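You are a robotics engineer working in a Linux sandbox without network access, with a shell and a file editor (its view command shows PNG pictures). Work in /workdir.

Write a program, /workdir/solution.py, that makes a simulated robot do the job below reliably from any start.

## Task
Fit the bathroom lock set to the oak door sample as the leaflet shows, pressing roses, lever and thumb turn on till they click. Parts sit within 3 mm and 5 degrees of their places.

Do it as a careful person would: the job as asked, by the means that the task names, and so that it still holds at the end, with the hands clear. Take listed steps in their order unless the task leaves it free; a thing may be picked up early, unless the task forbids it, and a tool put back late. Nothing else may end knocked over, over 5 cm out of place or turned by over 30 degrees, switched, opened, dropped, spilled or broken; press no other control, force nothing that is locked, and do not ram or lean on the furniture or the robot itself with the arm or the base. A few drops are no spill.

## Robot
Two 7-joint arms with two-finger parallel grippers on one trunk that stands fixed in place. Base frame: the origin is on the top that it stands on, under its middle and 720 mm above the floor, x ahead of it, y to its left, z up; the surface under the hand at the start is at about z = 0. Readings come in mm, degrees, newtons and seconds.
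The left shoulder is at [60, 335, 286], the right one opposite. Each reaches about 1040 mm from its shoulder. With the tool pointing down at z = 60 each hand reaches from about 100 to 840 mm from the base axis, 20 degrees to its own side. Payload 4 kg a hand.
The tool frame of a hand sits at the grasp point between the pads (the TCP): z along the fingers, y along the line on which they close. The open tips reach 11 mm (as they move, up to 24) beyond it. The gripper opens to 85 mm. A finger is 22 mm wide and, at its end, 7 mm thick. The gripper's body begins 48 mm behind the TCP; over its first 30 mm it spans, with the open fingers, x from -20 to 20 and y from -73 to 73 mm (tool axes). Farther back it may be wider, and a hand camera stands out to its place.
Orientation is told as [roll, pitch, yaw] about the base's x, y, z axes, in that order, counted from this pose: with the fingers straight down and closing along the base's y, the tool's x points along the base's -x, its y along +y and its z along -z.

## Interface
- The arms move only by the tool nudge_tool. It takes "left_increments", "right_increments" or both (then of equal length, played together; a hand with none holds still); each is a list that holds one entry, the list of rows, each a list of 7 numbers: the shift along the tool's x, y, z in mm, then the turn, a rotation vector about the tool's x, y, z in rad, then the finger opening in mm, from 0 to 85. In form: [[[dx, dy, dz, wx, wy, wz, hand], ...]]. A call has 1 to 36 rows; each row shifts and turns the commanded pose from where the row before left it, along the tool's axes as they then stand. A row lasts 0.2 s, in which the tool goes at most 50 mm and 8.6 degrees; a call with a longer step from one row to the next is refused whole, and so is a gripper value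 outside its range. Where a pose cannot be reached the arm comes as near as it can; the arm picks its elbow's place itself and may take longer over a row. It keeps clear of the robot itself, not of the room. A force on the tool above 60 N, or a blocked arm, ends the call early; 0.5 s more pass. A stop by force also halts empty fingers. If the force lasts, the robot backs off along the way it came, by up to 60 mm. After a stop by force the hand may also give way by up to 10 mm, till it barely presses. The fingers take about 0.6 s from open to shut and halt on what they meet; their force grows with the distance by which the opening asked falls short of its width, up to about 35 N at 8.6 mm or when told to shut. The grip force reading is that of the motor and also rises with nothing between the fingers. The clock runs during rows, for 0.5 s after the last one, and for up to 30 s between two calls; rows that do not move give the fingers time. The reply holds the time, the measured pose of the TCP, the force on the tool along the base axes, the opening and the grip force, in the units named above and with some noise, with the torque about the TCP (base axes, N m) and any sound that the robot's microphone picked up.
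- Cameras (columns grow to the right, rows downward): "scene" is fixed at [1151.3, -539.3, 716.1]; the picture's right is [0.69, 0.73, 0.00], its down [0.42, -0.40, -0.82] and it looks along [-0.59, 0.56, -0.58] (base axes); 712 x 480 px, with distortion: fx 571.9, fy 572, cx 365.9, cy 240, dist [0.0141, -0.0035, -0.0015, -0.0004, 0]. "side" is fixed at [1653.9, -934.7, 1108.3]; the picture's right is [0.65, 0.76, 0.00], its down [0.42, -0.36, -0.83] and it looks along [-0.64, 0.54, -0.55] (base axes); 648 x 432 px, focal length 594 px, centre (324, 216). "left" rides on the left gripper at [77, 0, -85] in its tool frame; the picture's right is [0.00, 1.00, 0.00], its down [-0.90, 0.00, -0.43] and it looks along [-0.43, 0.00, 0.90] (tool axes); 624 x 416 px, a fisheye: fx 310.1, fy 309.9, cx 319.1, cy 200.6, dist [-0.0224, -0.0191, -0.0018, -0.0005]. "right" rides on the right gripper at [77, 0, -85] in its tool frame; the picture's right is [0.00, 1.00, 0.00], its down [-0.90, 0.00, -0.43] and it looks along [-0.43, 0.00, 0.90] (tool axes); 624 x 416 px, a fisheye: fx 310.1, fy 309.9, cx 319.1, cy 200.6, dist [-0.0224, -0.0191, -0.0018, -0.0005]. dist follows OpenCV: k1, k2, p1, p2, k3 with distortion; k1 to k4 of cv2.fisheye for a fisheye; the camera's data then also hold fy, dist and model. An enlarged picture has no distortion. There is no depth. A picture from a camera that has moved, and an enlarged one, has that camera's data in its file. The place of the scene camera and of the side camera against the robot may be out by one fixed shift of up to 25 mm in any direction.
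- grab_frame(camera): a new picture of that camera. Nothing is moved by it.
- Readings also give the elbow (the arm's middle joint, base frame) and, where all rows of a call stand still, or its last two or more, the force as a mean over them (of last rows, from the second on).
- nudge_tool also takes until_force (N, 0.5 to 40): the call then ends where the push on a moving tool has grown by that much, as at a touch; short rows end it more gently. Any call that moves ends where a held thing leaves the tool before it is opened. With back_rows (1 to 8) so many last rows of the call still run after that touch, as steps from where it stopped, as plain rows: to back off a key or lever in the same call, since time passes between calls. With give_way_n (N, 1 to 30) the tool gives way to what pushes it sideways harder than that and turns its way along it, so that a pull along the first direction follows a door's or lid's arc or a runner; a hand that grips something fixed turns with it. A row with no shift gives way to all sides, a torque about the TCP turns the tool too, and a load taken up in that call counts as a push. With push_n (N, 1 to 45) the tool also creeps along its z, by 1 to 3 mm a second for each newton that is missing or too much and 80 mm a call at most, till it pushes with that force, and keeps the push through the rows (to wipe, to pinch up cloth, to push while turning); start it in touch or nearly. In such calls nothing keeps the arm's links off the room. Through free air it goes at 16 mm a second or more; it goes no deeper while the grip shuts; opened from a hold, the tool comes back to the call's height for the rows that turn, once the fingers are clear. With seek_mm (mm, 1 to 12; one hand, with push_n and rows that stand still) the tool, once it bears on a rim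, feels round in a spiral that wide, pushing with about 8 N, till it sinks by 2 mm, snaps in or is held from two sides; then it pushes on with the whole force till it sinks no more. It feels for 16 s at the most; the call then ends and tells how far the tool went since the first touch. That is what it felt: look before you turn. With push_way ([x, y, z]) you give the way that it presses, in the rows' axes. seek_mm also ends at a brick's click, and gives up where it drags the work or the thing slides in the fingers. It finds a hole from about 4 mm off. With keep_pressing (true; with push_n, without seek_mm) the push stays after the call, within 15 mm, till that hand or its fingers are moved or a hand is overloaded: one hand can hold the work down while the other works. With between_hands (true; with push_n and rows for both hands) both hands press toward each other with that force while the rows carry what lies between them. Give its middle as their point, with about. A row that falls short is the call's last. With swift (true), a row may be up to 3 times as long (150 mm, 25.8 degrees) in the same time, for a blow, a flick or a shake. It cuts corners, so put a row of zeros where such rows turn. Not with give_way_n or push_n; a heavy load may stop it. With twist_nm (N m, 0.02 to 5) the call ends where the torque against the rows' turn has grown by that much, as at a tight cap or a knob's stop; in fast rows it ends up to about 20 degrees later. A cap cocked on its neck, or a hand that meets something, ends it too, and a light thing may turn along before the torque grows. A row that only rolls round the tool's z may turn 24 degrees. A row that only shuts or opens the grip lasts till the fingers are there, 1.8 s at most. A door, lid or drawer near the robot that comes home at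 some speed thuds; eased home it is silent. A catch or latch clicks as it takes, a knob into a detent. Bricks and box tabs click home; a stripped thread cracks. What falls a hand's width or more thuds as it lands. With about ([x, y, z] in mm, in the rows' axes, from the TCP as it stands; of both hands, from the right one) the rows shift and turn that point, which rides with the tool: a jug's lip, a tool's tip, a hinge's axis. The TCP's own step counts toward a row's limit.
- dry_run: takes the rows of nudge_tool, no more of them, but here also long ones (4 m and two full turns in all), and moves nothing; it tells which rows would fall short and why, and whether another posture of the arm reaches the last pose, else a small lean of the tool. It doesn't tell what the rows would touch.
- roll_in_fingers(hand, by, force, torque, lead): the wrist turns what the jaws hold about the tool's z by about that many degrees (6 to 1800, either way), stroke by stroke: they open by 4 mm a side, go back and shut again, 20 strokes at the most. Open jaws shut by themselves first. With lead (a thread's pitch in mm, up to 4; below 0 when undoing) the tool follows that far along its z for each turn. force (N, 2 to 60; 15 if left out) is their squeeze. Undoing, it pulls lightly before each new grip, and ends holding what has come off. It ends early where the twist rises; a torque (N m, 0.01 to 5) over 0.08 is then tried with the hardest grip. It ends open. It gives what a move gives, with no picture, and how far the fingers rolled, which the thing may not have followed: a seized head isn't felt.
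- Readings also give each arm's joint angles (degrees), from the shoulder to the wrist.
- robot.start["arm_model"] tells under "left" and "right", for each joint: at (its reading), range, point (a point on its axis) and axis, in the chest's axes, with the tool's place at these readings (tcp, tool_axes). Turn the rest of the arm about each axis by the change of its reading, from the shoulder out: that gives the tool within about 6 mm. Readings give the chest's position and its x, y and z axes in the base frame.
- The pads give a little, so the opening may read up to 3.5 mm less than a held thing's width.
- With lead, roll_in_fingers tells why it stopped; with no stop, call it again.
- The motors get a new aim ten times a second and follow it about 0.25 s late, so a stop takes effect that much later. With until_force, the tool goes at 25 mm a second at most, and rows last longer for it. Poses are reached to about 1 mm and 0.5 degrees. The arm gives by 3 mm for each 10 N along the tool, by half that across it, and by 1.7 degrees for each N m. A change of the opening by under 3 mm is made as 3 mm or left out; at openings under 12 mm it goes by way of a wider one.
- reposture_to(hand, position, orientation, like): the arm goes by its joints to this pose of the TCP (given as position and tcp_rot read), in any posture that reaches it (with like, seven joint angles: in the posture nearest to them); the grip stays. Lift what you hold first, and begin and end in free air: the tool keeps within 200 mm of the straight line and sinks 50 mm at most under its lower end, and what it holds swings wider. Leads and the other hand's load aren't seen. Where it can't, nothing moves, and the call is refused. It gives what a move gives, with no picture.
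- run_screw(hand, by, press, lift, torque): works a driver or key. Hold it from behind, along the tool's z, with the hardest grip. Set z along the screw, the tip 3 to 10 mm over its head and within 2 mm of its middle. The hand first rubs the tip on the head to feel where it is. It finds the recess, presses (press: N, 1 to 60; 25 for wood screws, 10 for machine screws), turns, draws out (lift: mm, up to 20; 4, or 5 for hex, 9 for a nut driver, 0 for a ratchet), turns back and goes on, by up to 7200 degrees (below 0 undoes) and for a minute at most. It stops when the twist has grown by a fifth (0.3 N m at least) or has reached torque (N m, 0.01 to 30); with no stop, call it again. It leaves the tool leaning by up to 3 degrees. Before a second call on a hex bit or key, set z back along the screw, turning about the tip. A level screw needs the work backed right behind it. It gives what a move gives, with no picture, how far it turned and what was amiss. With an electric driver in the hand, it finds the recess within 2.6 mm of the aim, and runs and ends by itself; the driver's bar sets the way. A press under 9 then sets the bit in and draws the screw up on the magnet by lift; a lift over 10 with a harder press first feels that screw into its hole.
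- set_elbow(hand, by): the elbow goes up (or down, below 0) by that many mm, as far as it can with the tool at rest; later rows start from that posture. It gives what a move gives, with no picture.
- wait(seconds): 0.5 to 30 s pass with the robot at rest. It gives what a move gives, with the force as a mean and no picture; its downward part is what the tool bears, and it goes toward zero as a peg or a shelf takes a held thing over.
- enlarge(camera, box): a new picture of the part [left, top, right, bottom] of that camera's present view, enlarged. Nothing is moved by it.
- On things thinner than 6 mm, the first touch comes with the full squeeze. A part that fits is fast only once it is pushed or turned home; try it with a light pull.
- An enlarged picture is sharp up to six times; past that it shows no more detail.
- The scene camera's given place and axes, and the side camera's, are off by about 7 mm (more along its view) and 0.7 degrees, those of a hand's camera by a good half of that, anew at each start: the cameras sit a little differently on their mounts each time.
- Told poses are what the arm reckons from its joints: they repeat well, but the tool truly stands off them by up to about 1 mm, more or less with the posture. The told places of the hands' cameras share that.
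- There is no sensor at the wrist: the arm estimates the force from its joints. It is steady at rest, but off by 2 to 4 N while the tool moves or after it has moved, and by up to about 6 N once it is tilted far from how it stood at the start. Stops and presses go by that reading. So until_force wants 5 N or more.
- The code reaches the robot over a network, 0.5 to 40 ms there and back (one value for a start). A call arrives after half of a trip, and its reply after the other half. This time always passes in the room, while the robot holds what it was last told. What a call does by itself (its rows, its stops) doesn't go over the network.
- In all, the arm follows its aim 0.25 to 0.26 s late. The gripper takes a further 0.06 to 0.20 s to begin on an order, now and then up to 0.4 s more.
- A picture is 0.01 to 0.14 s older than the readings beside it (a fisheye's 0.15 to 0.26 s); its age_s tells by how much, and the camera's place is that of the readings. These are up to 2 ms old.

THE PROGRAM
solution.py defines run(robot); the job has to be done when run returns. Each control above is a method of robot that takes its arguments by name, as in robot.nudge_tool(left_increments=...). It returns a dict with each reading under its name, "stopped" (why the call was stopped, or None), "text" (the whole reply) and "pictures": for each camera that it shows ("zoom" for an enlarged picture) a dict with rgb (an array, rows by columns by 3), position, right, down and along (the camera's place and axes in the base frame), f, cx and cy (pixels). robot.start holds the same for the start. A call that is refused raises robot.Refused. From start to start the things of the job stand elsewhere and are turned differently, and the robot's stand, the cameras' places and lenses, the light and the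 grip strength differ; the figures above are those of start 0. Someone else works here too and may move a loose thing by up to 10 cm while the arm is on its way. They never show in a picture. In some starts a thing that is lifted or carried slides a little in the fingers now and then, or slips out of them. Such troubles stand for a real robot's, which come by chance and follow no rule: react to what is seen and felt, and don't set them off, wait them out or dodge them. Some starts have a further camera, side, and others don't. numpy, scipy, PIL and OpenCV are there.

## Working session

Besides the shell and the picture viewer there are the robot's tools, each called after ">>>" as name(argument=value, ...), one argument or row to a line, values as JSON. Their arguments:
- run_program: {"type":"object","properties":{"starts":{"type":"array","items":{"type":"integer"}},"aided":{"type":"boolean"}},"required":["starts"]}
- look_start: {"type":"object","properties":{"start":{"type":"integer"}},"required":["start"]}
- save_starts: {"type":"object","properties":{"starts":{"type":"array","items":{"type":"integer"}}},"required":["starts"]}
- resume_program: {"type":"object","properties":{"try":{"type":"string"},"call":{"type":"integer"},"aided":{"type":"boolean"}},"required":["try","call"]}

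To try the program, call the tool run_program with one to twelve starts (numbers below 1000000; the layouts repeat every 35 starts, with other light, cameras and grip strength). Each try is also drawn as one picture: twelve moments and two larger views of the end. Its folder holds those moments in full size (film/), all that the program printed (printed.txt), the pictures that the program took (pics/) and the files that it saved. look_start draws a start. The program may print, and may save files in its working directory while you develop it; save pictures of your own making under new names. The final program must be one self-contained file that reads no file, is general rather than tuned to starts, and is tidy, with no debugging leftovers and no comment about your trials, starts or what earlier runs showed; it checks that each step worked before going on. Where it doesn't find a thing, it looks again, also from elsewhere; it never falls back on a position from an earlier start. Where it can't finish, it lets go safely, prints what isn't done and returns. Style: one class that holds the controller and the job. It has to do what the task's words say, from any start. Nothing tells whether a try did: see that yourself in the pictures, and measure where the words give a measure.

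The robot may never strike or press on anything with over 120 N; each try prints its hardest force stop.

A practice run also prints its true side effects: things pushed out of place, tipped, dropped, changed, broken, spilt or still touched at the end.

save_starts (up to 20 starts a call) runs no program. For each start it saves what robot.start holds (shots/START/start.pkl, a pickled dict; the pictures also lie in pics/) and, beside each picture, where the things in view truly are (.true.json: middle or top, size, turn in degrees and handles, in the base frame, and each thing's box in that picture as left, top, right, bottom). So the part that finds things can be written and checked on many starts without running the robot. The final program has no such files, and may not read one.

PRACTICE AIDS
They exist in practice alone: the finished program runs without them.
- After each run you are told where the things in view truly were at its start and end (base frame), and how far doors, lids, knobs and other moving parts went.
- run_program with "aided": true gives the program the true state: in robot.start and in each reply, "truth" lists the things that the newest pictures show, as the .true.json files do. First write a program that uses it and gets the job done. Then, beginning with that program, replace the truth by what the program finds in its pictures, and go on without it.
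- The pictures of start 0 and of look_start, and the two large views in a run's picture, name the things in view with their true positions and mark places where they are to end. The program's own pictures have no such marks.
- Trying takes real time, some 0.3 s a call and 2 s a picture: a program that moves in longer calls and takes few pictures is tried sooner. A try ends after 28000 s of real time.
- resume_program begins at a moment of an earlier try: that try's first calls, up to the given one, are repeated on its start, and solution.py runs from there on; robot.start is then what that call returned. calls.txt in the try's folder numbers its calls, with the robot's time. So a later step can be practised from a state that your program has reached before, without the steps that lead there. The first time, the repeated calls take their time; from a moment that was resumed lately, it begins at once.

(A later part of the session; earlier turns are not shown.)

```bash
cd /workdir && ls && wc -l src/*.py solution.py
```

```text
__pycache__
build.sh
dev
mont.py
pics
runs
shots
solution.py
src
src_030
src_037
src_043
start0
v
   246 src/10_geom.py
   174 src/20_models.py
   110 src/25_kin.py
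   141 src/30_vision.py
    81 src/35_find.py
   298 src/40_parts.py
   130 src/45_grasps.py
   283 src/50_robot.py
   102 src/60_look.py
   159 src/65_parts.py
   342 src/70_handle.py
   304 src/80_job.py
  2370 solution.py
  4740 total
```

```bash
cd /workdir && cat src/70_handle.py
```

```text
    # ------------------------------------------------------------ choosing how to hold a part

    def resting(self, hand):
        return self.arm_solids(hand, self.rest_posture(hand))

    def ways_in(self, hand, *stages):
        """Posture and cost for tool poses from which the arm can go straight on through the later stages."""
        other = self.resting(OTHER[hand])
        first, cost = self.postures(hand, stages[0], other)
        q, cover = first, hand_balls(40)
        for start, goal in zip(stages, stages[1:]):
            q, good = follow(self.chains[hand], q, start, goal)
            cost = np.where(good & (self.arm_room(hand, q, other) > 10), cost, np.inf)
        room = np.min([(clearance(other, carried(tools, cover[:, :3]), 80) - cover[:, 3]).min(1) for tools in stages], 0)
        return first, np.where(room > 0, cost + 0.5 * strain(self.chains[hand], q) + 2 * ramp(room, 25, 0), np.inf)

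    def seatings(self, hand, name, grips, width):
        """For each grip: the posture above the seat from which the part can be fitted, and its cost."""
        model, seat = shape_of(name), self.door @ SEATS[name]
        shorts = np.array([self.let_go_at(name, grip, width) for grip in grips])
        ends = np.array([seat @ pose(-max(short, 4) * model.way) @ grip for grip, short in zip(grips, shorts)])
        hovers = seat @ pose(-(model.depth + HOVER) * model.way) @ grips
        obstacles = self.furniture() + self.things(name)
        room = np.min([hand_gap(tools, gap, obstacles) for tools, gap in (
            (ends, width), (ends, width + RELEASE), ((ends + hovers) / 2, width), (hovers, width))], 0)
        q, cost = self.ways_in(hand, shift(z=STANDOFF) @ hovers, hovers, ends)
        return q, np.where((room > 1) & (shorts < 42), cost + ramp(room, 4, 1), np.inf)

    @staticmethod
    def let_go_at(name, grip, width):
        """How far short of its seat a part is when the fingers have to let it go."""
        if name not in TUBES:
            return 0.0
        points = moved(grip, hand_skin(round(width)))
        return points[points[:, 2] < DOOR_TOP - MORTISE_Z + 5, 1].max(initial=0) + 4

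    def tried_before(self, name, tool):
        """A cost for picking the part up once more in a way that has not got it fitted."""
        gaps = [apart(tool, earlier) for picked, earlier in self.picks if picked == name]
        return sum(1.2 * ramp(turned, 25, 0) for off, turned in gaps if off < 20)

    def pick_options(self, name, options, margin=1.2):
        """Of the pairs of symmetry and grasp, the cheapest ones with which a hand can lift the part."""
        part, obstacles = self.parts[name], self.furniture() + self.things(name)
        options = sorted(options, key=lambda option: option[1].cost)
        tools = np.reshape([part @ symmetry @ g.pose for symmetry, g in options], (-1, 4, 4))
        tips = np.array([[(x, k * (g.width / 2 + 9), tip_reach(g.width)) for x in (-11, 11) for k in (1, -1)] for _, g in options])
        possible = (tools[:, 2, 2] < -0.5) & (carried(tools, tips.reshape(-1, 4, 3))[..., 2].min(1) > margin - 0.4)
        plans, rooms = [], {}
        for hand in HANDS:
            wrists = moved_by_each(tools, -310 * Z) - self.chains[hand].points[1]
            free = []
            for k in np.flatnonzero(possible & (norm(wrists, axis=1) < 728)):
                grasp = options[k][1]
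                if k not in rooms:
                    rooms[k] = (grasp.fits or pads_only(name, grasp)) and approach_room(tools[k], grasp.width, obstacles, margin)
                free += [k] * bool(rooms[k])
                if len(free) == 150:
                    break
            if free:
                q, cost = self.ways_in(hand, tools[free] @ shift(z=-LOOK_FROM), tools[free], shift(z=LIFT) @ tools[free])
                for k, posture, effort in zip(free, q, cost):
                    (symmetry, grasp), (opening, room) = options[k], rooms[k]
                    effort += grasp.cost + 2 * ramp(room, 8, 1) + 2 * ramp(opening - grasp.width, 16, 8) + 3 * (1 + tools[k, 2, 2])
                    effort += self.tried_before(name, tools[k])
                    plans.append(SimpleNamespace(hand=hand, q=posture, tool=tools[k], symmetry=symmetry, grasp=grasp,
                                                 opening=opening, cost=effort))
        return sorted((plan for plan in plans if np.isfinite(plan.cost)), key=lambda plan: plan.cost)

    def plan_pick(self, name, to_fit=True):
        """How the part is best picked up: in a grasp that fits it, else in one that the other hand
        can take it from, else in any grasp that lets it be laid down in the open."""
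        fitting = fitting_grasps(name)
        seat_costs = {hand: dict(zip(map(id, fitting), self.seatings(hand, name, np.array([g.pose for g in fitting]), fitting[0].width)[1]))
                      for hand in HANDS}
        direct = self.pick_options(name, product(shape_of(name).symmetries, fitting))
        best = min(((p.cost + to_fit * min(seat_costs[p.hand][id(p.grasp)], RELAY), p) for p in direct),
                   key=rating, default=(np.inf, None))
        if best[0] < HANDOVER + 1:
            return best[1]
        for count, margin in ((1200, 1.2), (4000, 1.05), (4000, 0.2)):
            rough = self.pick_options(name, [(np.eye(4), g) for g in rough_grasps(name, self.parts[name], self.random, count)], margin)
            if direct or rough:
                break
        for plan in sorted(direct + rough, key=lambda p: p.cost):
            total = plan.cost + to_fit * RELAY
            if to_fit and plan.cost + HANDOVER < best[0]:
                total = min([total] + [plan.cost + HANDOVER + cost + seat_costs[OTHER[plan.hand]][id(g)]
                                       for cost, _, g in takeovers(name, plan.grasp.pose, plan.grasp.width)])
            best = min(best, (total, plan), key=rating)
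        return best[1]

    def meet(self, hand, relatives, costs, retreat=False):
        """Brings the hand into the open so that the other can take one of the poses relative to it,
        and the other hand to there or, for a handover, to LOOK_FROM before it. Tells which pose."""
        other, load = OTHER[hand], self.loads[hand]
        level = load.name.endswith('rose') * load.pose[:3, 2] * np.sign(load.pose[2, 2])
        picks = self.random.integers(len(relatives), size=500 if level.any() else 300)
        tools = []
        for relative in relatives[picks]:
            across = Z - relative[:3, 2] + relative[:3, 3] / 300
            down = unit(Z + relative[:3, 2] + 0.1 * unit(np.cross(across, X + 0.1 * Y))) + self.random.uniform(0, 5) * level
            midway = frame(relative[:3, 3] / 2, down, across)
            place = self.random.uniform((270, -150, 170), (540, 130, 340))
            swivel = twist(np.r_[0, 0, 0, self.random.normal(0, (12, 14, 28))])
            tools.append(frame(place, -Z, -Y if hand == 'left' else Y) @ swivel @ inv(midway))
        tools = np.array(tools)
        partners = tools @ relatives[picks]
        back = shift(z=-LOOK_FROM * retreat)
        q, cost = self.ways_in(hand, tools, tools @ back)
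        others_q, others_cost = self.ways_in(other, partners @ back, partners)
        room = np.minimum(self.hand_room(hand, tools, []), self.hand_room(other, partners @ back, []))
        cost = np.where(room > 30, cost + others_cost + self.peril(hand, tools) + np.array(costs)[picks], np.inf)
        for k in np.argsort(cost)[:30]:
            if np.isfinite(cost[k]) and self.arm_room(other, others_q[k:k + 1], self.arm_solids(hand, q[k]))[0] > 30:
                self.rest(other)
                self.travel(hand, q[k], tools[k])
                self.travel(other, others_q[k], partners[k] @ back)
                return picks[k]
        raise Setback('the hands find no place to meet')

    # ------------------------------------------------------------ holding

    def load_pose(self, hand):
        return self.tool(hand) @ self.loads[hand].pose

    def holds(self, hand, width):
        return max(width - 5, 2) < self.gap(hand) < width + 3.5

    def grip(self, hand, name, part, grasp):
        """Shuts the fingers on a part that is in the given pose."""
        self.jaws(hand, 0)
        if not self.holds(hand, grasp.width):
            self.jaws(hand, spread_for(max(self.gap(hand), grasp.width), 5))
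            raise Setback('the fingers did not get it')
        self.pushes = 0
        self.loads[hand] = SimpleNamespace(name=name, pose=clamped(inv(self.tool(hand)) @ part, grasp), width=grasp.width,
                                           lean=self.tool(hand), flat=grasp.fits or name in (*TUBES, *THROUGH), lugs_gap=0, setbacks=0)

    def let_go(self, hand, opening=None):
        load = self.loads[hand]
        self.parts[load.name], self.loads[hand] = self.load_pose(hand), None
        self.jaws(hand, opening or load.width + RELEASE)

    def withdraw(self, hand, way):
        """Goes back into free air from wherever the hand has got to."""
        goal = pose(way) @ self.tool(hand)
        reply = self.rows(hand, [goal], 20)
        self.aims[hand] = self.tool(hand)
        if reply['stopped']:
            raise Setback(f"the {hand} hand was stopped: {reply['stopped']}")

    def check_load(self, hand, views):
        """Sees from two sides how the part lies in the fingers now; it may have slid or swung between the pads."""
        load, model = self.loads[hand], shape_of(self.loads[hand].name)
        if not self.holds(hand, load.width):
            raise Setback('it has slipped in the fingers')
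        pads, screens = self.tool(hand) @ shift(z=tip_reach(load.width) - 6), self.fixed_solids()
        before, rocking = self.load_pose(hand), 0.1 if load.flat else 2.0

        def slipped(part, six):
            return pads @ twist(six) @ inv(pads) @ part

        def merit(part, seen, tolerance):
            slip = untwist(inv(pads) @ part @ inv(before) @ pads)
            return evidence(model, seen, part, screens, tolerance) - norm(slip * (1.5, 3, 1.2, 1, 0.8, 1))

        def fitted_from(start):
            x, _ = fit(model, views, lambda x, v: inv(v.camera) @ slipped(start, x), (3, 0.7, 3, rocking, 4, rocking), (3, 1.5, 0.7), screens)
            part, seen = slipped(start, x), shifted(views, x[6:])
            return merit(part, seen, 0.45), part, seen

        guesses = [slipped(before, six) for six in self.random.laplace(0, (3, 0, 4, 0, 7, 0), (180, 6))]
        best = max(map(fitted_from, [before] + sorted(guesses, key=lambda m: -merit(m, views, 1.6))[:6]), key=rating)
        for six in self.random.normal(0, (1.5, 0, 2, 0, 2.5, 0), (7, 6)):
            best = max(best, fitted_from(slipped(best[1], six)), key=rating)
        score, part, seen = best
        if min(support(model, [view], part, screens).sum() for view in seen) < 8 or score < 5:
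            raise Setback('it does not show in the fingers')
        load.pose = inv(self.tool(hand)) @ part

    def two_views(self, hand):
        """The held part as the cameras of both hands see it."""
        model = shape_of(self.loads[hand].name)
        views = [self.photo(h, moved(self.load_pose(hand), model.middle), model.radius + 20) for h in (hand, OTHER[hand])]
        views[1].slack = 1.5
        return views

    def pick(self, name, plan):
        hand, model = plan.hand, shape_of(name)
        self.picks.append((name, plan.tool))
        self.rest(OTHER[hand])
        self.travel(hand, plan.q, plan.tool @ shift(z=-LOOK_FROM))
        view = self.read(self.photo(hand, moved(self.parts[name], model.middle), model.radius + 25))
        part, match = fit_pose(model, [view], self.parts[name], (1.2, 1.2, 1.2, 1.5, 1.5, 1.5), (3, 1.5, 0.8), self.furniture())
        if match < 0.13:
            raise Setback('it is not where it was')
        tool = pose((part - self.parts[name])[:3] @ np.r_[model.middle, 1] * (1, 1, 0.5)) @ plan.tool
        self.jaws(hand, plan.opening)
        try:
            self.move(hand, tool @ shift(z=-35))
            left = self.probe(hand, tool)
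            if left > 3.5:
                raise Setback('the fingers met something on the way to it')
            if left:
                self.withdraw(hand, 1.3 * Z)
            self.grip(hand, name, part @ plan.symmetry, plan.grasp)
        except Setback:
            self.withdraw(hand, -LOOK_FROM * tool[:3, 2])
            raise
        self.move(hand, *(shift(z=z) @ self.aims[hand] for z in (4, 12, LIFT)), step=20)

    def hand_over(self, giver, options):
        taker, load = OTHER[giver], self.loads[giver]
        model = shape_of(load.name)
        self.jaws(taker, spread_for(options[0][2].width, 12))
        choice = self.meet(giver, np.array([load.pose @ s @ g.pose for _, s, g in options]), [o[0] for o in options], True)
        _, symmetry, grasp = options[choice]
        views = self.two_views(giver)
        self.check_load(giver, views)
        views[0].slack, views[1].slack = 1.5, 0.2
        part = fit_pose(model, views, self.load_pose(giver), (1.5, 1.5, 1.5, 0.5, 0.5, 0.5), (2, 1, 0.6))[0]
        tool = part @ symmetry @ grasp.pose
        self.jaws(taker, spread_for(grasp.width, 6))
        try:
            self.move(taker, tool @ shift(z=-LOOK_FROM + 20), tool @ shift(z=-40))
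            if self.probe(taker, tool) > 3:
                raise Setback('the second hand met something')
            self.grip(taker, load.name, part @ symmetry, grasp)
        except Setback:
            self.withdraw(taker, -LOOK_FROM * tool[:3, 2])
            raise
        self.let_go(giver, load.width + 14)
        self.loads[taker].lean = DOWN
        self.withdraw(giver, -LOOK_FROM * self.tool(giver)[:3, 2])

    def find_lugs(self, hand):
        """Shows a rose's underside to the other hand's camera, to see how its lugs are turned."""
        other, load = OTHER[hand], self.loads[hand]
        to_tool = inv(self.mounts[other] @ self.fixes[other] @ turn(X, 8))
        centre, normal = load.pose[:3, 3], load.pose[:3, 2]
        sights = [unit(k * np.cross(Y, normal) - 0.6 * normal) for k in (1, -1)]
        relatives = [frame(centre + 215 * s, -s, Y) @ turn(Z, a) @ to_tool for s in sights for a in range(0, 360, 45)]
        self.meet(hand, np.array(relatives), np.zeros(len(relatives)))
        views = self.two_views(hand)
        self.check_load(hand, views)
        view = views[1]
        part = fit_pose(ROSE, [view], self.load_pose(hand), (2, 2, 2, 1, 1, 0.01))[0]
        rough, dark = onto_lugs([view], part)
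        view.slack = 0.1
        lugs, match = max((fit_pose(ROSE.lugs, [view], rough @ turn(Z, a), (1, 1, 1, 0.3, 0.3, 4), (2, 1.2, 0.7, 0.5))
                           for a in range(-12, 13, 4)), key=itemgetter(1))
        if dark < LUG_DARKNESS or match < 0.2:
            raise Setback('its lugs do not show')
        load.pose, load.lugs_gap = load.pose @ turn(Z, heading_of(inv(part) @ lugs)), self.gap(hand)

    def lugs_unknown(self, hand):
        """Whether the load is a rose whose lugs have not been seen since it last shifted between the pads."""
        return self.loads[hand].name.endswith('rose') and abs(self.gap(hand) - self.loads[hand].lugs_gap) > 0.25

    def catches(self, name, opening):
        """Tool poses in which the fingers get at least some of the part between them, the poses to which
        they can then slide it, back the way that the hand leans, and the costs."""
        model, part = shape_of(name), self.parts[name]
        obstacles, points = self.furniture() + self.things(name) + self.columns(), moved(part, thinned(model.points, 300))
        shut, found = opening - 14, []
        for point in self.random.choice(points, 1200):
            heading, lean = turn(Z, self.random.uniform(0, 360)), self.random.uniform(0, 60)
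            tool = heading @ turn(Y, lean) @ turn(Z, 180 * self.random.integers(2)) @ DOWN
            tips = moved(tool, hand_skin(shut))
            tool = pose(np.r_[point[:2], points[:, 2].min() + 2] - tips[tips[:, 2] < tips[:, 2].min() + 1].mean(0)) @ tool
            x, y, z = moved(inv(tool), points).T
            caught = y[(np.abs(x) < 10) & (z < tip_reach(shut) - 1)]
            if len(caught) > 8 and opening - 30 < np.ptp(caught) < opening - 6:
                tool = tool @ shift(y=(caught.min() + caught.max()) / 2)
                found.append((tool, pose(DRAG * heading[:3, 0]) @ tool, lean / 25 - 1.5 * np.log(len(caught) / len(points))))
        tools, ends, costs = (np.array([entry[k] for entry in found]) for k in range(3))
        way_in = [(0, back, opening, obstacles + placed(part, model.solids)) for back in (0, 15, 40)]
        for share, back, gap, solids in way_in + [(share, 0, gap, obstacles) for share in (0, 0.4, 1) for gap in (shut // 2, opening)]:
            if len(tools):
                room = hand_gap((tools + share * (ends - tools)) @ shift(z=-back), gap, solids)
                tools, ends, costs = tools[room > 1], ends[room > 1], (costs + 0.5 * ramp(room, 6, 1))[room > 1]
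        costs += [3 * ramp(clearance(obstacles, moved(end @ inv(tool), points)).min(), 30, 0) for tool, end in zip(tools, ends)]
        best = np.argsort(costs)[:50]
        return tools[best], ends[best], costs[best]

    def plan_drag(self, name):
        plans = []
        for opening in (22, 38, 54, 70, 84):
            tools, ends, costs = self.catches(name, opening)
            for hand in HANDS if len(tools) else ():
                q, efforts = self.ways_in(hand, tools @ shift(z=-LOOK_FROM), tools, ends)
                plans += [SimpleNamespace(hand=hand, q=q[k], tool=tools[k], end=ends[k], opening=opening,
                                          cost=costs[k] + efforts[k] + self.tried_before(name, tools[k]))
                          for k in np.flatnonzero(np.isfinite(efforts))]
        if not plans:
            raise Setback(f'the fingers cannot get at the {name}')
        return min(plans, key=lambda plan: plan.cost)

    def drag(self, name):
        """Gets a part out of a place in which there is no proper grasp: pinches it anyhow and slides it along the table."""
        plan = self.plan_drag(name)
        hand, tool = plan.hand, plan.tool
        self.picks.append((name, tool))
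        self.rest(OTHER[hand])
        self.travel(hand, plan.q, tool @ shift(z=-LOOK_FROM))
        self.jaws(hand, plan.opening)
        try:
            self.move(hand, tool @ shift(z=-35))
            if self.probe(hand, tool) > 3.5 or self.jaws(hand, 0) < 2:
                raise Setback(f'the fingers did not get the {name}')
            self.probe(hand, shift(z=1) @ plan.end)
            self.parts[name] = pose((self.tool(hand) - tool)[:3, 3] * (1, 1, 0)) @ self.parts[name]
        finally:
            self.jaws(hand, plan.opening)
            self.withdraw(hand, -LOOK_FROM * tool[:3, 2])

    def put_down(self, hand):
        """Lays what the hand holds on a free part of the table."""
        load, model = self.loads[hand], shape_of(self.loads[hand].name)
        spots = moved(self.door, ground((-450, 500), (-300, 250), 0, 40).reshape(-1, 3))
        obstacles = self.furniture() + self.things() + self.columns()
        room = distance(obstacles + placed(self.door, [APRON]), spots + 10 * Z) - model.radius
        spots = spots[np.argsort(norm(spots - OPEN_TABLE, axis=1) - 10 * np.minimum(room, 55))[:12]]
        tools = []
        for spot, heading in product(spots, range(0, 360, 45)):
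            tool = turn(Z, heading) @ pose(axes=load.lean[:3, :3])
            lowest = min(moved(tool @ load.pose, model.points)[:, 2].min(), moved(tool, hand_skin(round(load.width)))[:, 2].min())
            tools.append(pose(spot - moved(tool @ load.pose, model.middle) * (1, 1, 0) - lowest * Z) @ tool)
        tools = np.array(tools)
        q, cost = self.ways_in(hand, shift(z=LIFT) @ tools, tools)
        cost[hand_gap(tools, load.width + RELEASE, obstacles) < 8] = np.inf
        best = cost.argmin()
        if not np.isfinite(cost[best]):
            raise Setback('there is no place to lay it down')
        self.rest(OTHER[hand])
        self.travel(hand, q[best], shift(z=LIFT) @ tools[best])
        self.move(hand, shift(z=25) @ tools[best])
        self.probe(hand, shift(z=-3) @ tools[best], 5)
        self.let_go(hand)
        self.withdraw(hand, LIFT * Z)
```

```bash
cd /workdir && cat src/80_job.py; cat dev/t53.py
```

```text
    # ------------------------------------------------------------ fitting a held part

    def align(self, hand, name):
        """Brings the part before its seat, by what both hands' cameras see of it and of the door. Gives the last views."""
        model, load, seat = shape_of(name), self.loads[hand], self.door @ SEATS[name]
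        hover, mouth = seat @ pose(-(model.depth + HOVER) * model.way), moved(seat, model.nose - model.depth * model.way)
        self.move(hand, shift(z=15) @ hover @ inv(load.pose), step=25)
        path = [s for m in (hover, seat) for s in placed(m @ inv(load.pose), fingers(spread_for(load.width, 6)) + PALM)]
        self.face(OTHER[hand], (mouth + moved(hover, model.middle)) / 2, (250, 300), (45, 57, 68), along=self.tool(hand)[:3, 1],
                  keep_clear=path, targets=np.r_[moved(hover, thinned(model.points, 40)), [mouth]])
        for _ in range(5):
            middle = (mouth + 2 * moved(self.load_pose(hand), model.middle)) / 3
            views = [self.anchored(self.photo(h, middle, 100), mouth) for h in (hand, OTHER[hand])]
            self.check_load(hand, views)
            if self.lugs_unknown(hand) or not suits_fitting(name, inv(load.pose), load.width):
                raise Setback('it has shifted in the fingers')
            off, turned = apart(self.load_pose(hand), hover)
            self.move(hand, hover @ inv(load.pose), step=25)
            if off < 3 and turned < 2.5:
                return views
        raise Setback('it does not stay in line with its seat')

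    def spindle_top(self, name, views, screens):
        """Where the top of a seated spindle is; it has some play."""
        model, seat = shape_of(name), self.door @ SEATS[name]
        screens = screens + self.furniture() + self.things(name)
        spindle, match = fit_pose(model, views, seat, (0.5, 0.5, 0.3, 1.5, 1.5, 3), (2.5, 1.2, 0.7), screens)
        return moved(spindle if match > 0.2 else seat, model.length * Z)

    def short_of(self, hand, goal, way):
        return (goal - self.tool(hand))[:3, 3] @ way

    def past(self, hand, goal, way, beyond):
        """The commanded pose carried on along the way, until it is that far beyond the goal."""
        return pose(((goal - self.aims[hand])[:3, 3] @ way + beyond) * way) @ self.aims[hand]

    def seek(self, hand, way):
        """Lets the tool feel its way in from a rim."""
        self.call('nudge_tool', **{hand + '_increments': [[[0.0] * 6 + [float(self.openings[hand])]] * 3]},
                  push_n=9, seek_mm=4, push_way=(way @ self.tool(hand)[:3, :3]).tolist())
        self.aims[hand] = self.tool(hand)

    def slide_in(self, hand, goal, way, play):
        """Moves along the way to the goal, feeling past rims. Tells how far it stays short."""
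        left = np.inf
        for _ in range(3):
            self.probe(hand, self.past(hand, goal, way, play / 2), 1.5 * play)
            before, left = left, self.short_of(hand, goal, way)
            if left < play or left > before - 1.5 or self.click():
                break
            self.seek(hand, way)
        return self.short_of(hand, goal, way)

    def press(self, hand, goal, way, forces):
        """Presses toward the goal ever harder, until there is a click. The arm stops late, so more
        than the greatest stopping force is reached by going a little faster."""
        for force in forces:
            if not self.click():
                self.feel(hand, self.past(hand, goal, way, 0.5 * force + 6), min(force, 40), 1.5 + 0.15 * max(force - 40, 0))

    def insert(self, hand, q, symmetry):
        """Puts a held part into its seat as far as the fingers can take it, and lets go."""
        load = self.loads[hand]
        name, model, seat = load.name, shape_of(load.name), self.door @ SEATS[load.name]
        load.pose = load.pose @ symmetry
        way, hover = self.door[:3, :3] @ model.way, seat @ pose(-(model.depth + HOVER) * model.way)
        self.rest(OTHER[hand])
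        self.travel(hand, q, shift(z=STANDOFF) @ hover @ inv(load.pose))
        try:
            views = self.align(hand, name)
            grip = inv(load.pose)
            self.sounds.clear()
            self.home.discard(THROUGH.get(name))
            if name in CLICKING:
                top = self.spindle_top(CLICKING[name], views, placed(self.load_pose(hand), model.solids))
                threaded = pose(top - 5 * Z, seat[:3, :3]) @ grip
                self.move(hand, shift(z=9) @ threaded, step=25)
                if self.slide_in(hand, threaded, way, 1.5) > 2.5:
                    raise Setback('it does not go over its spindle')
                self.feel(hand, pose(((threaded - seat @ grip)[:3, 3] @ way + 1.5) * way) @ seat @ grip, TOUCH)
            released = seat @ pose(-self.let_go_at(name, grip, load.width) * model.way)
            goal = released @ grip
            left = self.slide_in(hand, goal, way, 3.0 if name in CLICKING else 1.5)
            if left > 3.5 and not self.click():
                raise Setback(f'it stops {left:.0f} mm short')
        except Setback:
            load.lugs_gap = 0
            self.withdraw(hand, min(self.short_of(hand, hover @ inv(load.pose), way), 0) * way)
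            self.withdraw(hand, STANDOFF * Z)
            raise
        if name in CLICKING and not self.click():
            askew = heading_of(inv(seat) @ self.load_pose(hand))
            if abs(askew) > 0.8 and model is not ROSE:
                self.rows(hand, [seat @ turn(Z, -askew) @ inv(seat) @ self.aims[hand]])
            self.press(hand, goal, way, (14, 26, 36))
        self.let_go(hand)
        self.parts[name] = pose(-left * way) @ released
        if name in CLICKING and self.click():
            self.arrived(name)
        self.withdraw(hand, STANDOFF * Z)

    # ------------------------------------------------------------ pushing a part home with the fingertips

    def offset(self, name):
        """How far the part is short of its seat, how far beside the way there, and how far turned."""
        model, found = shape_of(name), []
        for symmetry in model.symmetries:
            off = untwist(inv(self.door @ SEATS[name]) @ self.parts[name] @ symmetry)
            off[5] *= not name.endswith('rose')
            short = -off[:3] @ model.way
            found.append((short, norm(off[:3] + short * model.way), norm(off[3:])))
        return min(found, key=lambda entry: entry[2])

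    def at_seat(self, name):
        short, beside, turned = self.offset(name)
        return -8 < short < shape_of(name).depth and beside < 8 and turned < 20

    def started(self, name):
        """Whether the part is so far in that a push takes it home."""
        short, beside, turned = self.offset(name)
        return -8 < short < (48 if name in TUBES else 20 if name in THROUGH else 7) and beside < 5 and turned < 12

    def arrived(self, name):
        self.parts[name] = self.door @ SEATS[name]
        self.home.add(name)

    def push(self, name):
        """Pushes a part until it clicks or, if it has no catch, until it is felt to be in its place."""
        model, seat = shape_of(name), self.door @ SEATS[name]
        way, (gap, tips, forces) = self.door[:3, :3] @ model.way, model.pushed
        ends = np.array([seat @ frame(tips, -Z, k * X) @ shift(z=-tip_reach(max(gap, 2))) for k in (1, -1)])
        befores = pose(-(max(self.offset(name)[0], 0) + RUN_UP) * way) @ ends
        aboves = shift(z=STANDOFF) @ befores
        blocked = np.where(hand_gap(befores, gap, self.furniture() + self.things(name)) > 1, 0, np.inf)
        plans = [(cost + blocked[k] + apart(self.tool(hand), aboves[k])[0] / 200, hand, k, q) for hand in HANDS if not self.loads[hand]
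                 for k, (q, cost) in enumerate(zip(*self.ways_in(hand, aboves, befores, ends)))]
        cost, hand, k, q = min(plans, key=rating)
        if not np.isfinite(cost):
            raise Setback(f'no hand can get behind the {name}')
        self.rest(OTHER[hand])
        self.travel(hand, q, aboves[k])
        self.jaws(hand, gap)
        try:
            if self.probe(hand, befores[k]) > 2:
                raise Setback(f'the fingers met something before the {name}')
            if self.probe(hand, pose(7 * way) @ ends[k], 9):
                self.press(hand, ends[k], way, forces)
            left = self.short_of(hand, ends[k], way)
        finally:
            self.withdraw(hand, -8 * way)
            self.withdraw(hand, STANDOFF * Z)
        self.parts[name] = pose(-left * way) @ seat
        if not (self.click() if name in CLICKING else -4 < left < 2):
            raise Setback(f'the {name} does not go home')
        self.arrived(name)

    # ------------------------------------------------------------ the job

    def take(self, name):
        """Picks the part up, or first makes room for that."""
        if not self.at_seat(name):
            self.locate(name)
        plan = self.plan_pick(name)
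        if plan:
            return self.pick(name, plan)
        point = moved(self.parts[name], shape_of(name).middle)
        others = {n: distance(placed(m, shape_of(n).solids), point) for n, m in self.parts.items() if n not in (name, *self.fitted)}
        if min(others.values(), default=np.inf) < 70:
            self.clear_away(min(others, key=others.get))
        elif self.at_seat(name):
            raise Setback('the fingers cannot get at it')
        else:
            self.drag(name)

    def hunt(self, name):
        """Looks for a part all over the worktop, then in its seat, and for a spindle also on end or in its rack."""
        views = self.survey()
        if name in self.parts or self.examine(name):
            return
        if name not in SPINDLE_RACK:
            raise Setback('it is nowhere to be seen')
        score, part = standing(shape_of(name), views, self.door, self.things() + self.columns(), self.furniture())
        self.parts[name] = part if score > 0.36 else self.door @ SPINDLE_RACK[name]

    def in_the_way(self, name):
        """A loose part that lies where this one has to pass, if there is one."""
        model, seat, grasp = shape_of(name), self.door @ SEATS[name], fitting_grasps(name)[0]
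        points = np.r_[model.points, moved(grasp.pose, hand_skin(grasp.width + 12))]
        swept = np.concatenate([moved(seat @ pose(-short * model.way), points) for short in np.arange(0, model.depth + HOVER + 5, 12)])
        return next((n for n, m in self.parts.items() if n not in (name, *self.fitted)
                     and clearance(placed(m, shape_of(n).solids), swept, 10).min() < 2.5), None)

    def clear_away(self, name):
        self.locate(name)
        plan = self.plan_pick(name, to_fit=False)
        if plan is None:
            return self.drag(name)
        self.pick(name, plan)
        self.put_down(plan.hand)

    def bring(self, hand):
        """Takes a held part one step on: to its seat if the grip suits, or else into a better grip."""
        load = self.loads[hand]
        model = shape_of(load.name)
        if not self.holds(hand, load.width):
            raise Setback('it has slipped in the fingers')
        grips = np.array([inv(load.pose @ symmetry) for symmetry in model.symmetries])
        suits = np.array([suits_fitting(load.name, grip, load.width) for grip in grips])
        if suits.any() and self.lugs_unknown(hand):
            return self.find_lugs(hand)
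        if suits.any():
            q, cost = self.seatings(hand, load.name, grips, load.width)
            cost = np.where(suits, cost + 0.5 * (np.arange(len(cost)) > 0), np.inf)
            if np.isfinite(cost.min()):
                return self.insert(hand, q[cost.argmin()], model.symmetries[cost.argmin()])
        options = takeovers(load.name, grips[0], load.width)[:8]
        if options:
            later = self.seatings(OTHER[hand], load.name, np.array([g.pose for _, _, g in options]), options[0][2].width)[1]
            options = [(cost + more, s, g) for (cost, s, g), more in zip(options, later) if np.isfinite(more)]
        if options:
            return self.hand_over(hand, options)
        self.put_down(hand)

    def advance(self, name):
        """Does the next thing that the part needs."""
        holder = next((hand for hand in HANDS if self.loads[hand]), None)
        if disturbed := next((n for n in self.fitted if n not in self.home), None):
            self.push(disturbed)
        elif holder:
            (self.bring if self.loads[holder].name == name else self.put_down)(holder)
        elif blocker := self.in_the_way(name):
            self.clear_away(blocker)
        elif name not in self.parts:
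            self.hunt(name)
        elif self.started(name) and self.pushes < 3:
            self.pushes += 1
            self.push(name)
        else:
            self.take(name)

    def recover(self, name):
        """After a setback: takes empty hands out of the way, lays down a part that is badly held, looks at the seat."""
        for hand in sorted(HANDS, key=lambda h: bool(self.loads[h])):
            with suppress(*TROUBLES):
                if load := self.loads[hand]:
                    load.setbacks += 1
                    if load.setbacks > 2 or not self.holds(hand, load.width):
                        self.put_down(hand)
                else:
                    self.rest(hand)
        if not any(self.loads.values()) and name in self.parts and name not in self.home and self.at_seat(name):
            with suppress(*TROUBLES):
                self.examine(name)

    def fit_part(self, name):
        self.sounds.clear()
        self.pushes = setbacks = 0
        for _ in range(40):
            try:
                self.advance(name)
            except TROUBLES as setback:
                print(f'{name}: {setback}')
                self.recover(name)
                setbacks += 1
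            if self.home >= {name, *self.fitted}:
                return self.fitted.append(name)
            if setbacks == 12:
                break
        raise Setback(f'The {name} could not be fitted.')

    def prepare(self):
        for _ in range(3):
            try:
                return self.get_bearings()
            except TROUBLES as setback:
                print(f'looking round: {setback}')
        raise Setback('The workplace could not be made out.')

    def clear_hands(self):
        """Lays down whatever is still held, and takes both hands away from the work."""
        for hand in HANDS * 2:
            try:
                if self.loads[hand]:
                    self.put_down(hand)
                if self.door is not None:
                    self.rest(hand)
            except TROUBLES as setback:
                print(f'finishing: {setback}')

    def work(self):
        try:
            self.prepare()
            for name in SEATS:
                self.fit_part(name)
        except Setback as setback:
            print(setback)
        self.clear_hands()
        undone = [name for name in SEATS if name not in self.fitted]
        print('Not fitted: ' + ', '.join(undone) if undone else 'The lock set is fitted.')


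def run(robot):
    LockFitter(robot).work()
__name__='x';exec(open('/workdir/dev/sim.py').read())
import inspect,textwrap
SRC=open('/workdir/src/70_handle.py').read();a=SRC.index('    def meet(');b=SRC.index('    # -----',a);base=textwrap.dedent(SRC[a:b])
base=base[:base.index('            self.rest(other)')]+"            return tools[k]@load.pose,self.peril(hand,tools[k:k+1])[0],cost[k]\n"
variants={'now':base,
 'wide':base.replace('(12, 14, 28)','(12, 14, 60)'),
 'wide+':base.replace('(12, 14, 28)','(12, 14, 60)').replace('size=500','size=2000'),
 'wide+low':base.replace('(12, 14, 28)','(8, 8, 70)').replace('size=500','size=2000').replace('(270, -150, 170), (540, 130, 340)','(270, -120, 150), (600, 130, 300)')}
for st in (12,5,22):
  for hand in HANDS:
    for tilt in (0,19):
      s=Dry(Fake(st));s.door,s.leaflet,s.parts=layout(st);s.margin=22;LOG=[]
      g=[g for g in fitting_grasps('first rose') if abs(np.degrees(np.arccos(-g.pose[2,2]))-tilt)<1][0]
      s.loads[hand]=load=SimpleNamespace(name='first rose',pose=inv(g.pose),width=52);other=OTHER[hand]
      to_tool = inv(s.mounts[other] @ s.fixes[other] @ turn(X, 8));centre, normal = load.pose[:3, 3], load.pose[:3, 2]
      sights = [unit(k * np.cross(Y, normal) - 0.6 * normal) for k in (1, -1)]
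      rel = np.array([frame(centre + 215 * x, -x, Y) @ turn(Z, a) @ to_tool for x in sights for a in range(0, 360, 45)])
      out=[]
      for n,src in variants.items():
        ns=dict(globals());exec(src,ns);t=time.time();m,p,c=ns['meet'](s,hand,rel,np.zeros(len(rel)))
        out.append('%s %s t%.0f p%.1f c%.1f %.0fs'%(n,(inv(s.door)@m)[:3,3].round().astype(int),np.degrees(np.arccos(m[2,2])),p,c,time.time()-t))
      print(st,hand[0],tilt,' | '.join(out),flush=True)
```

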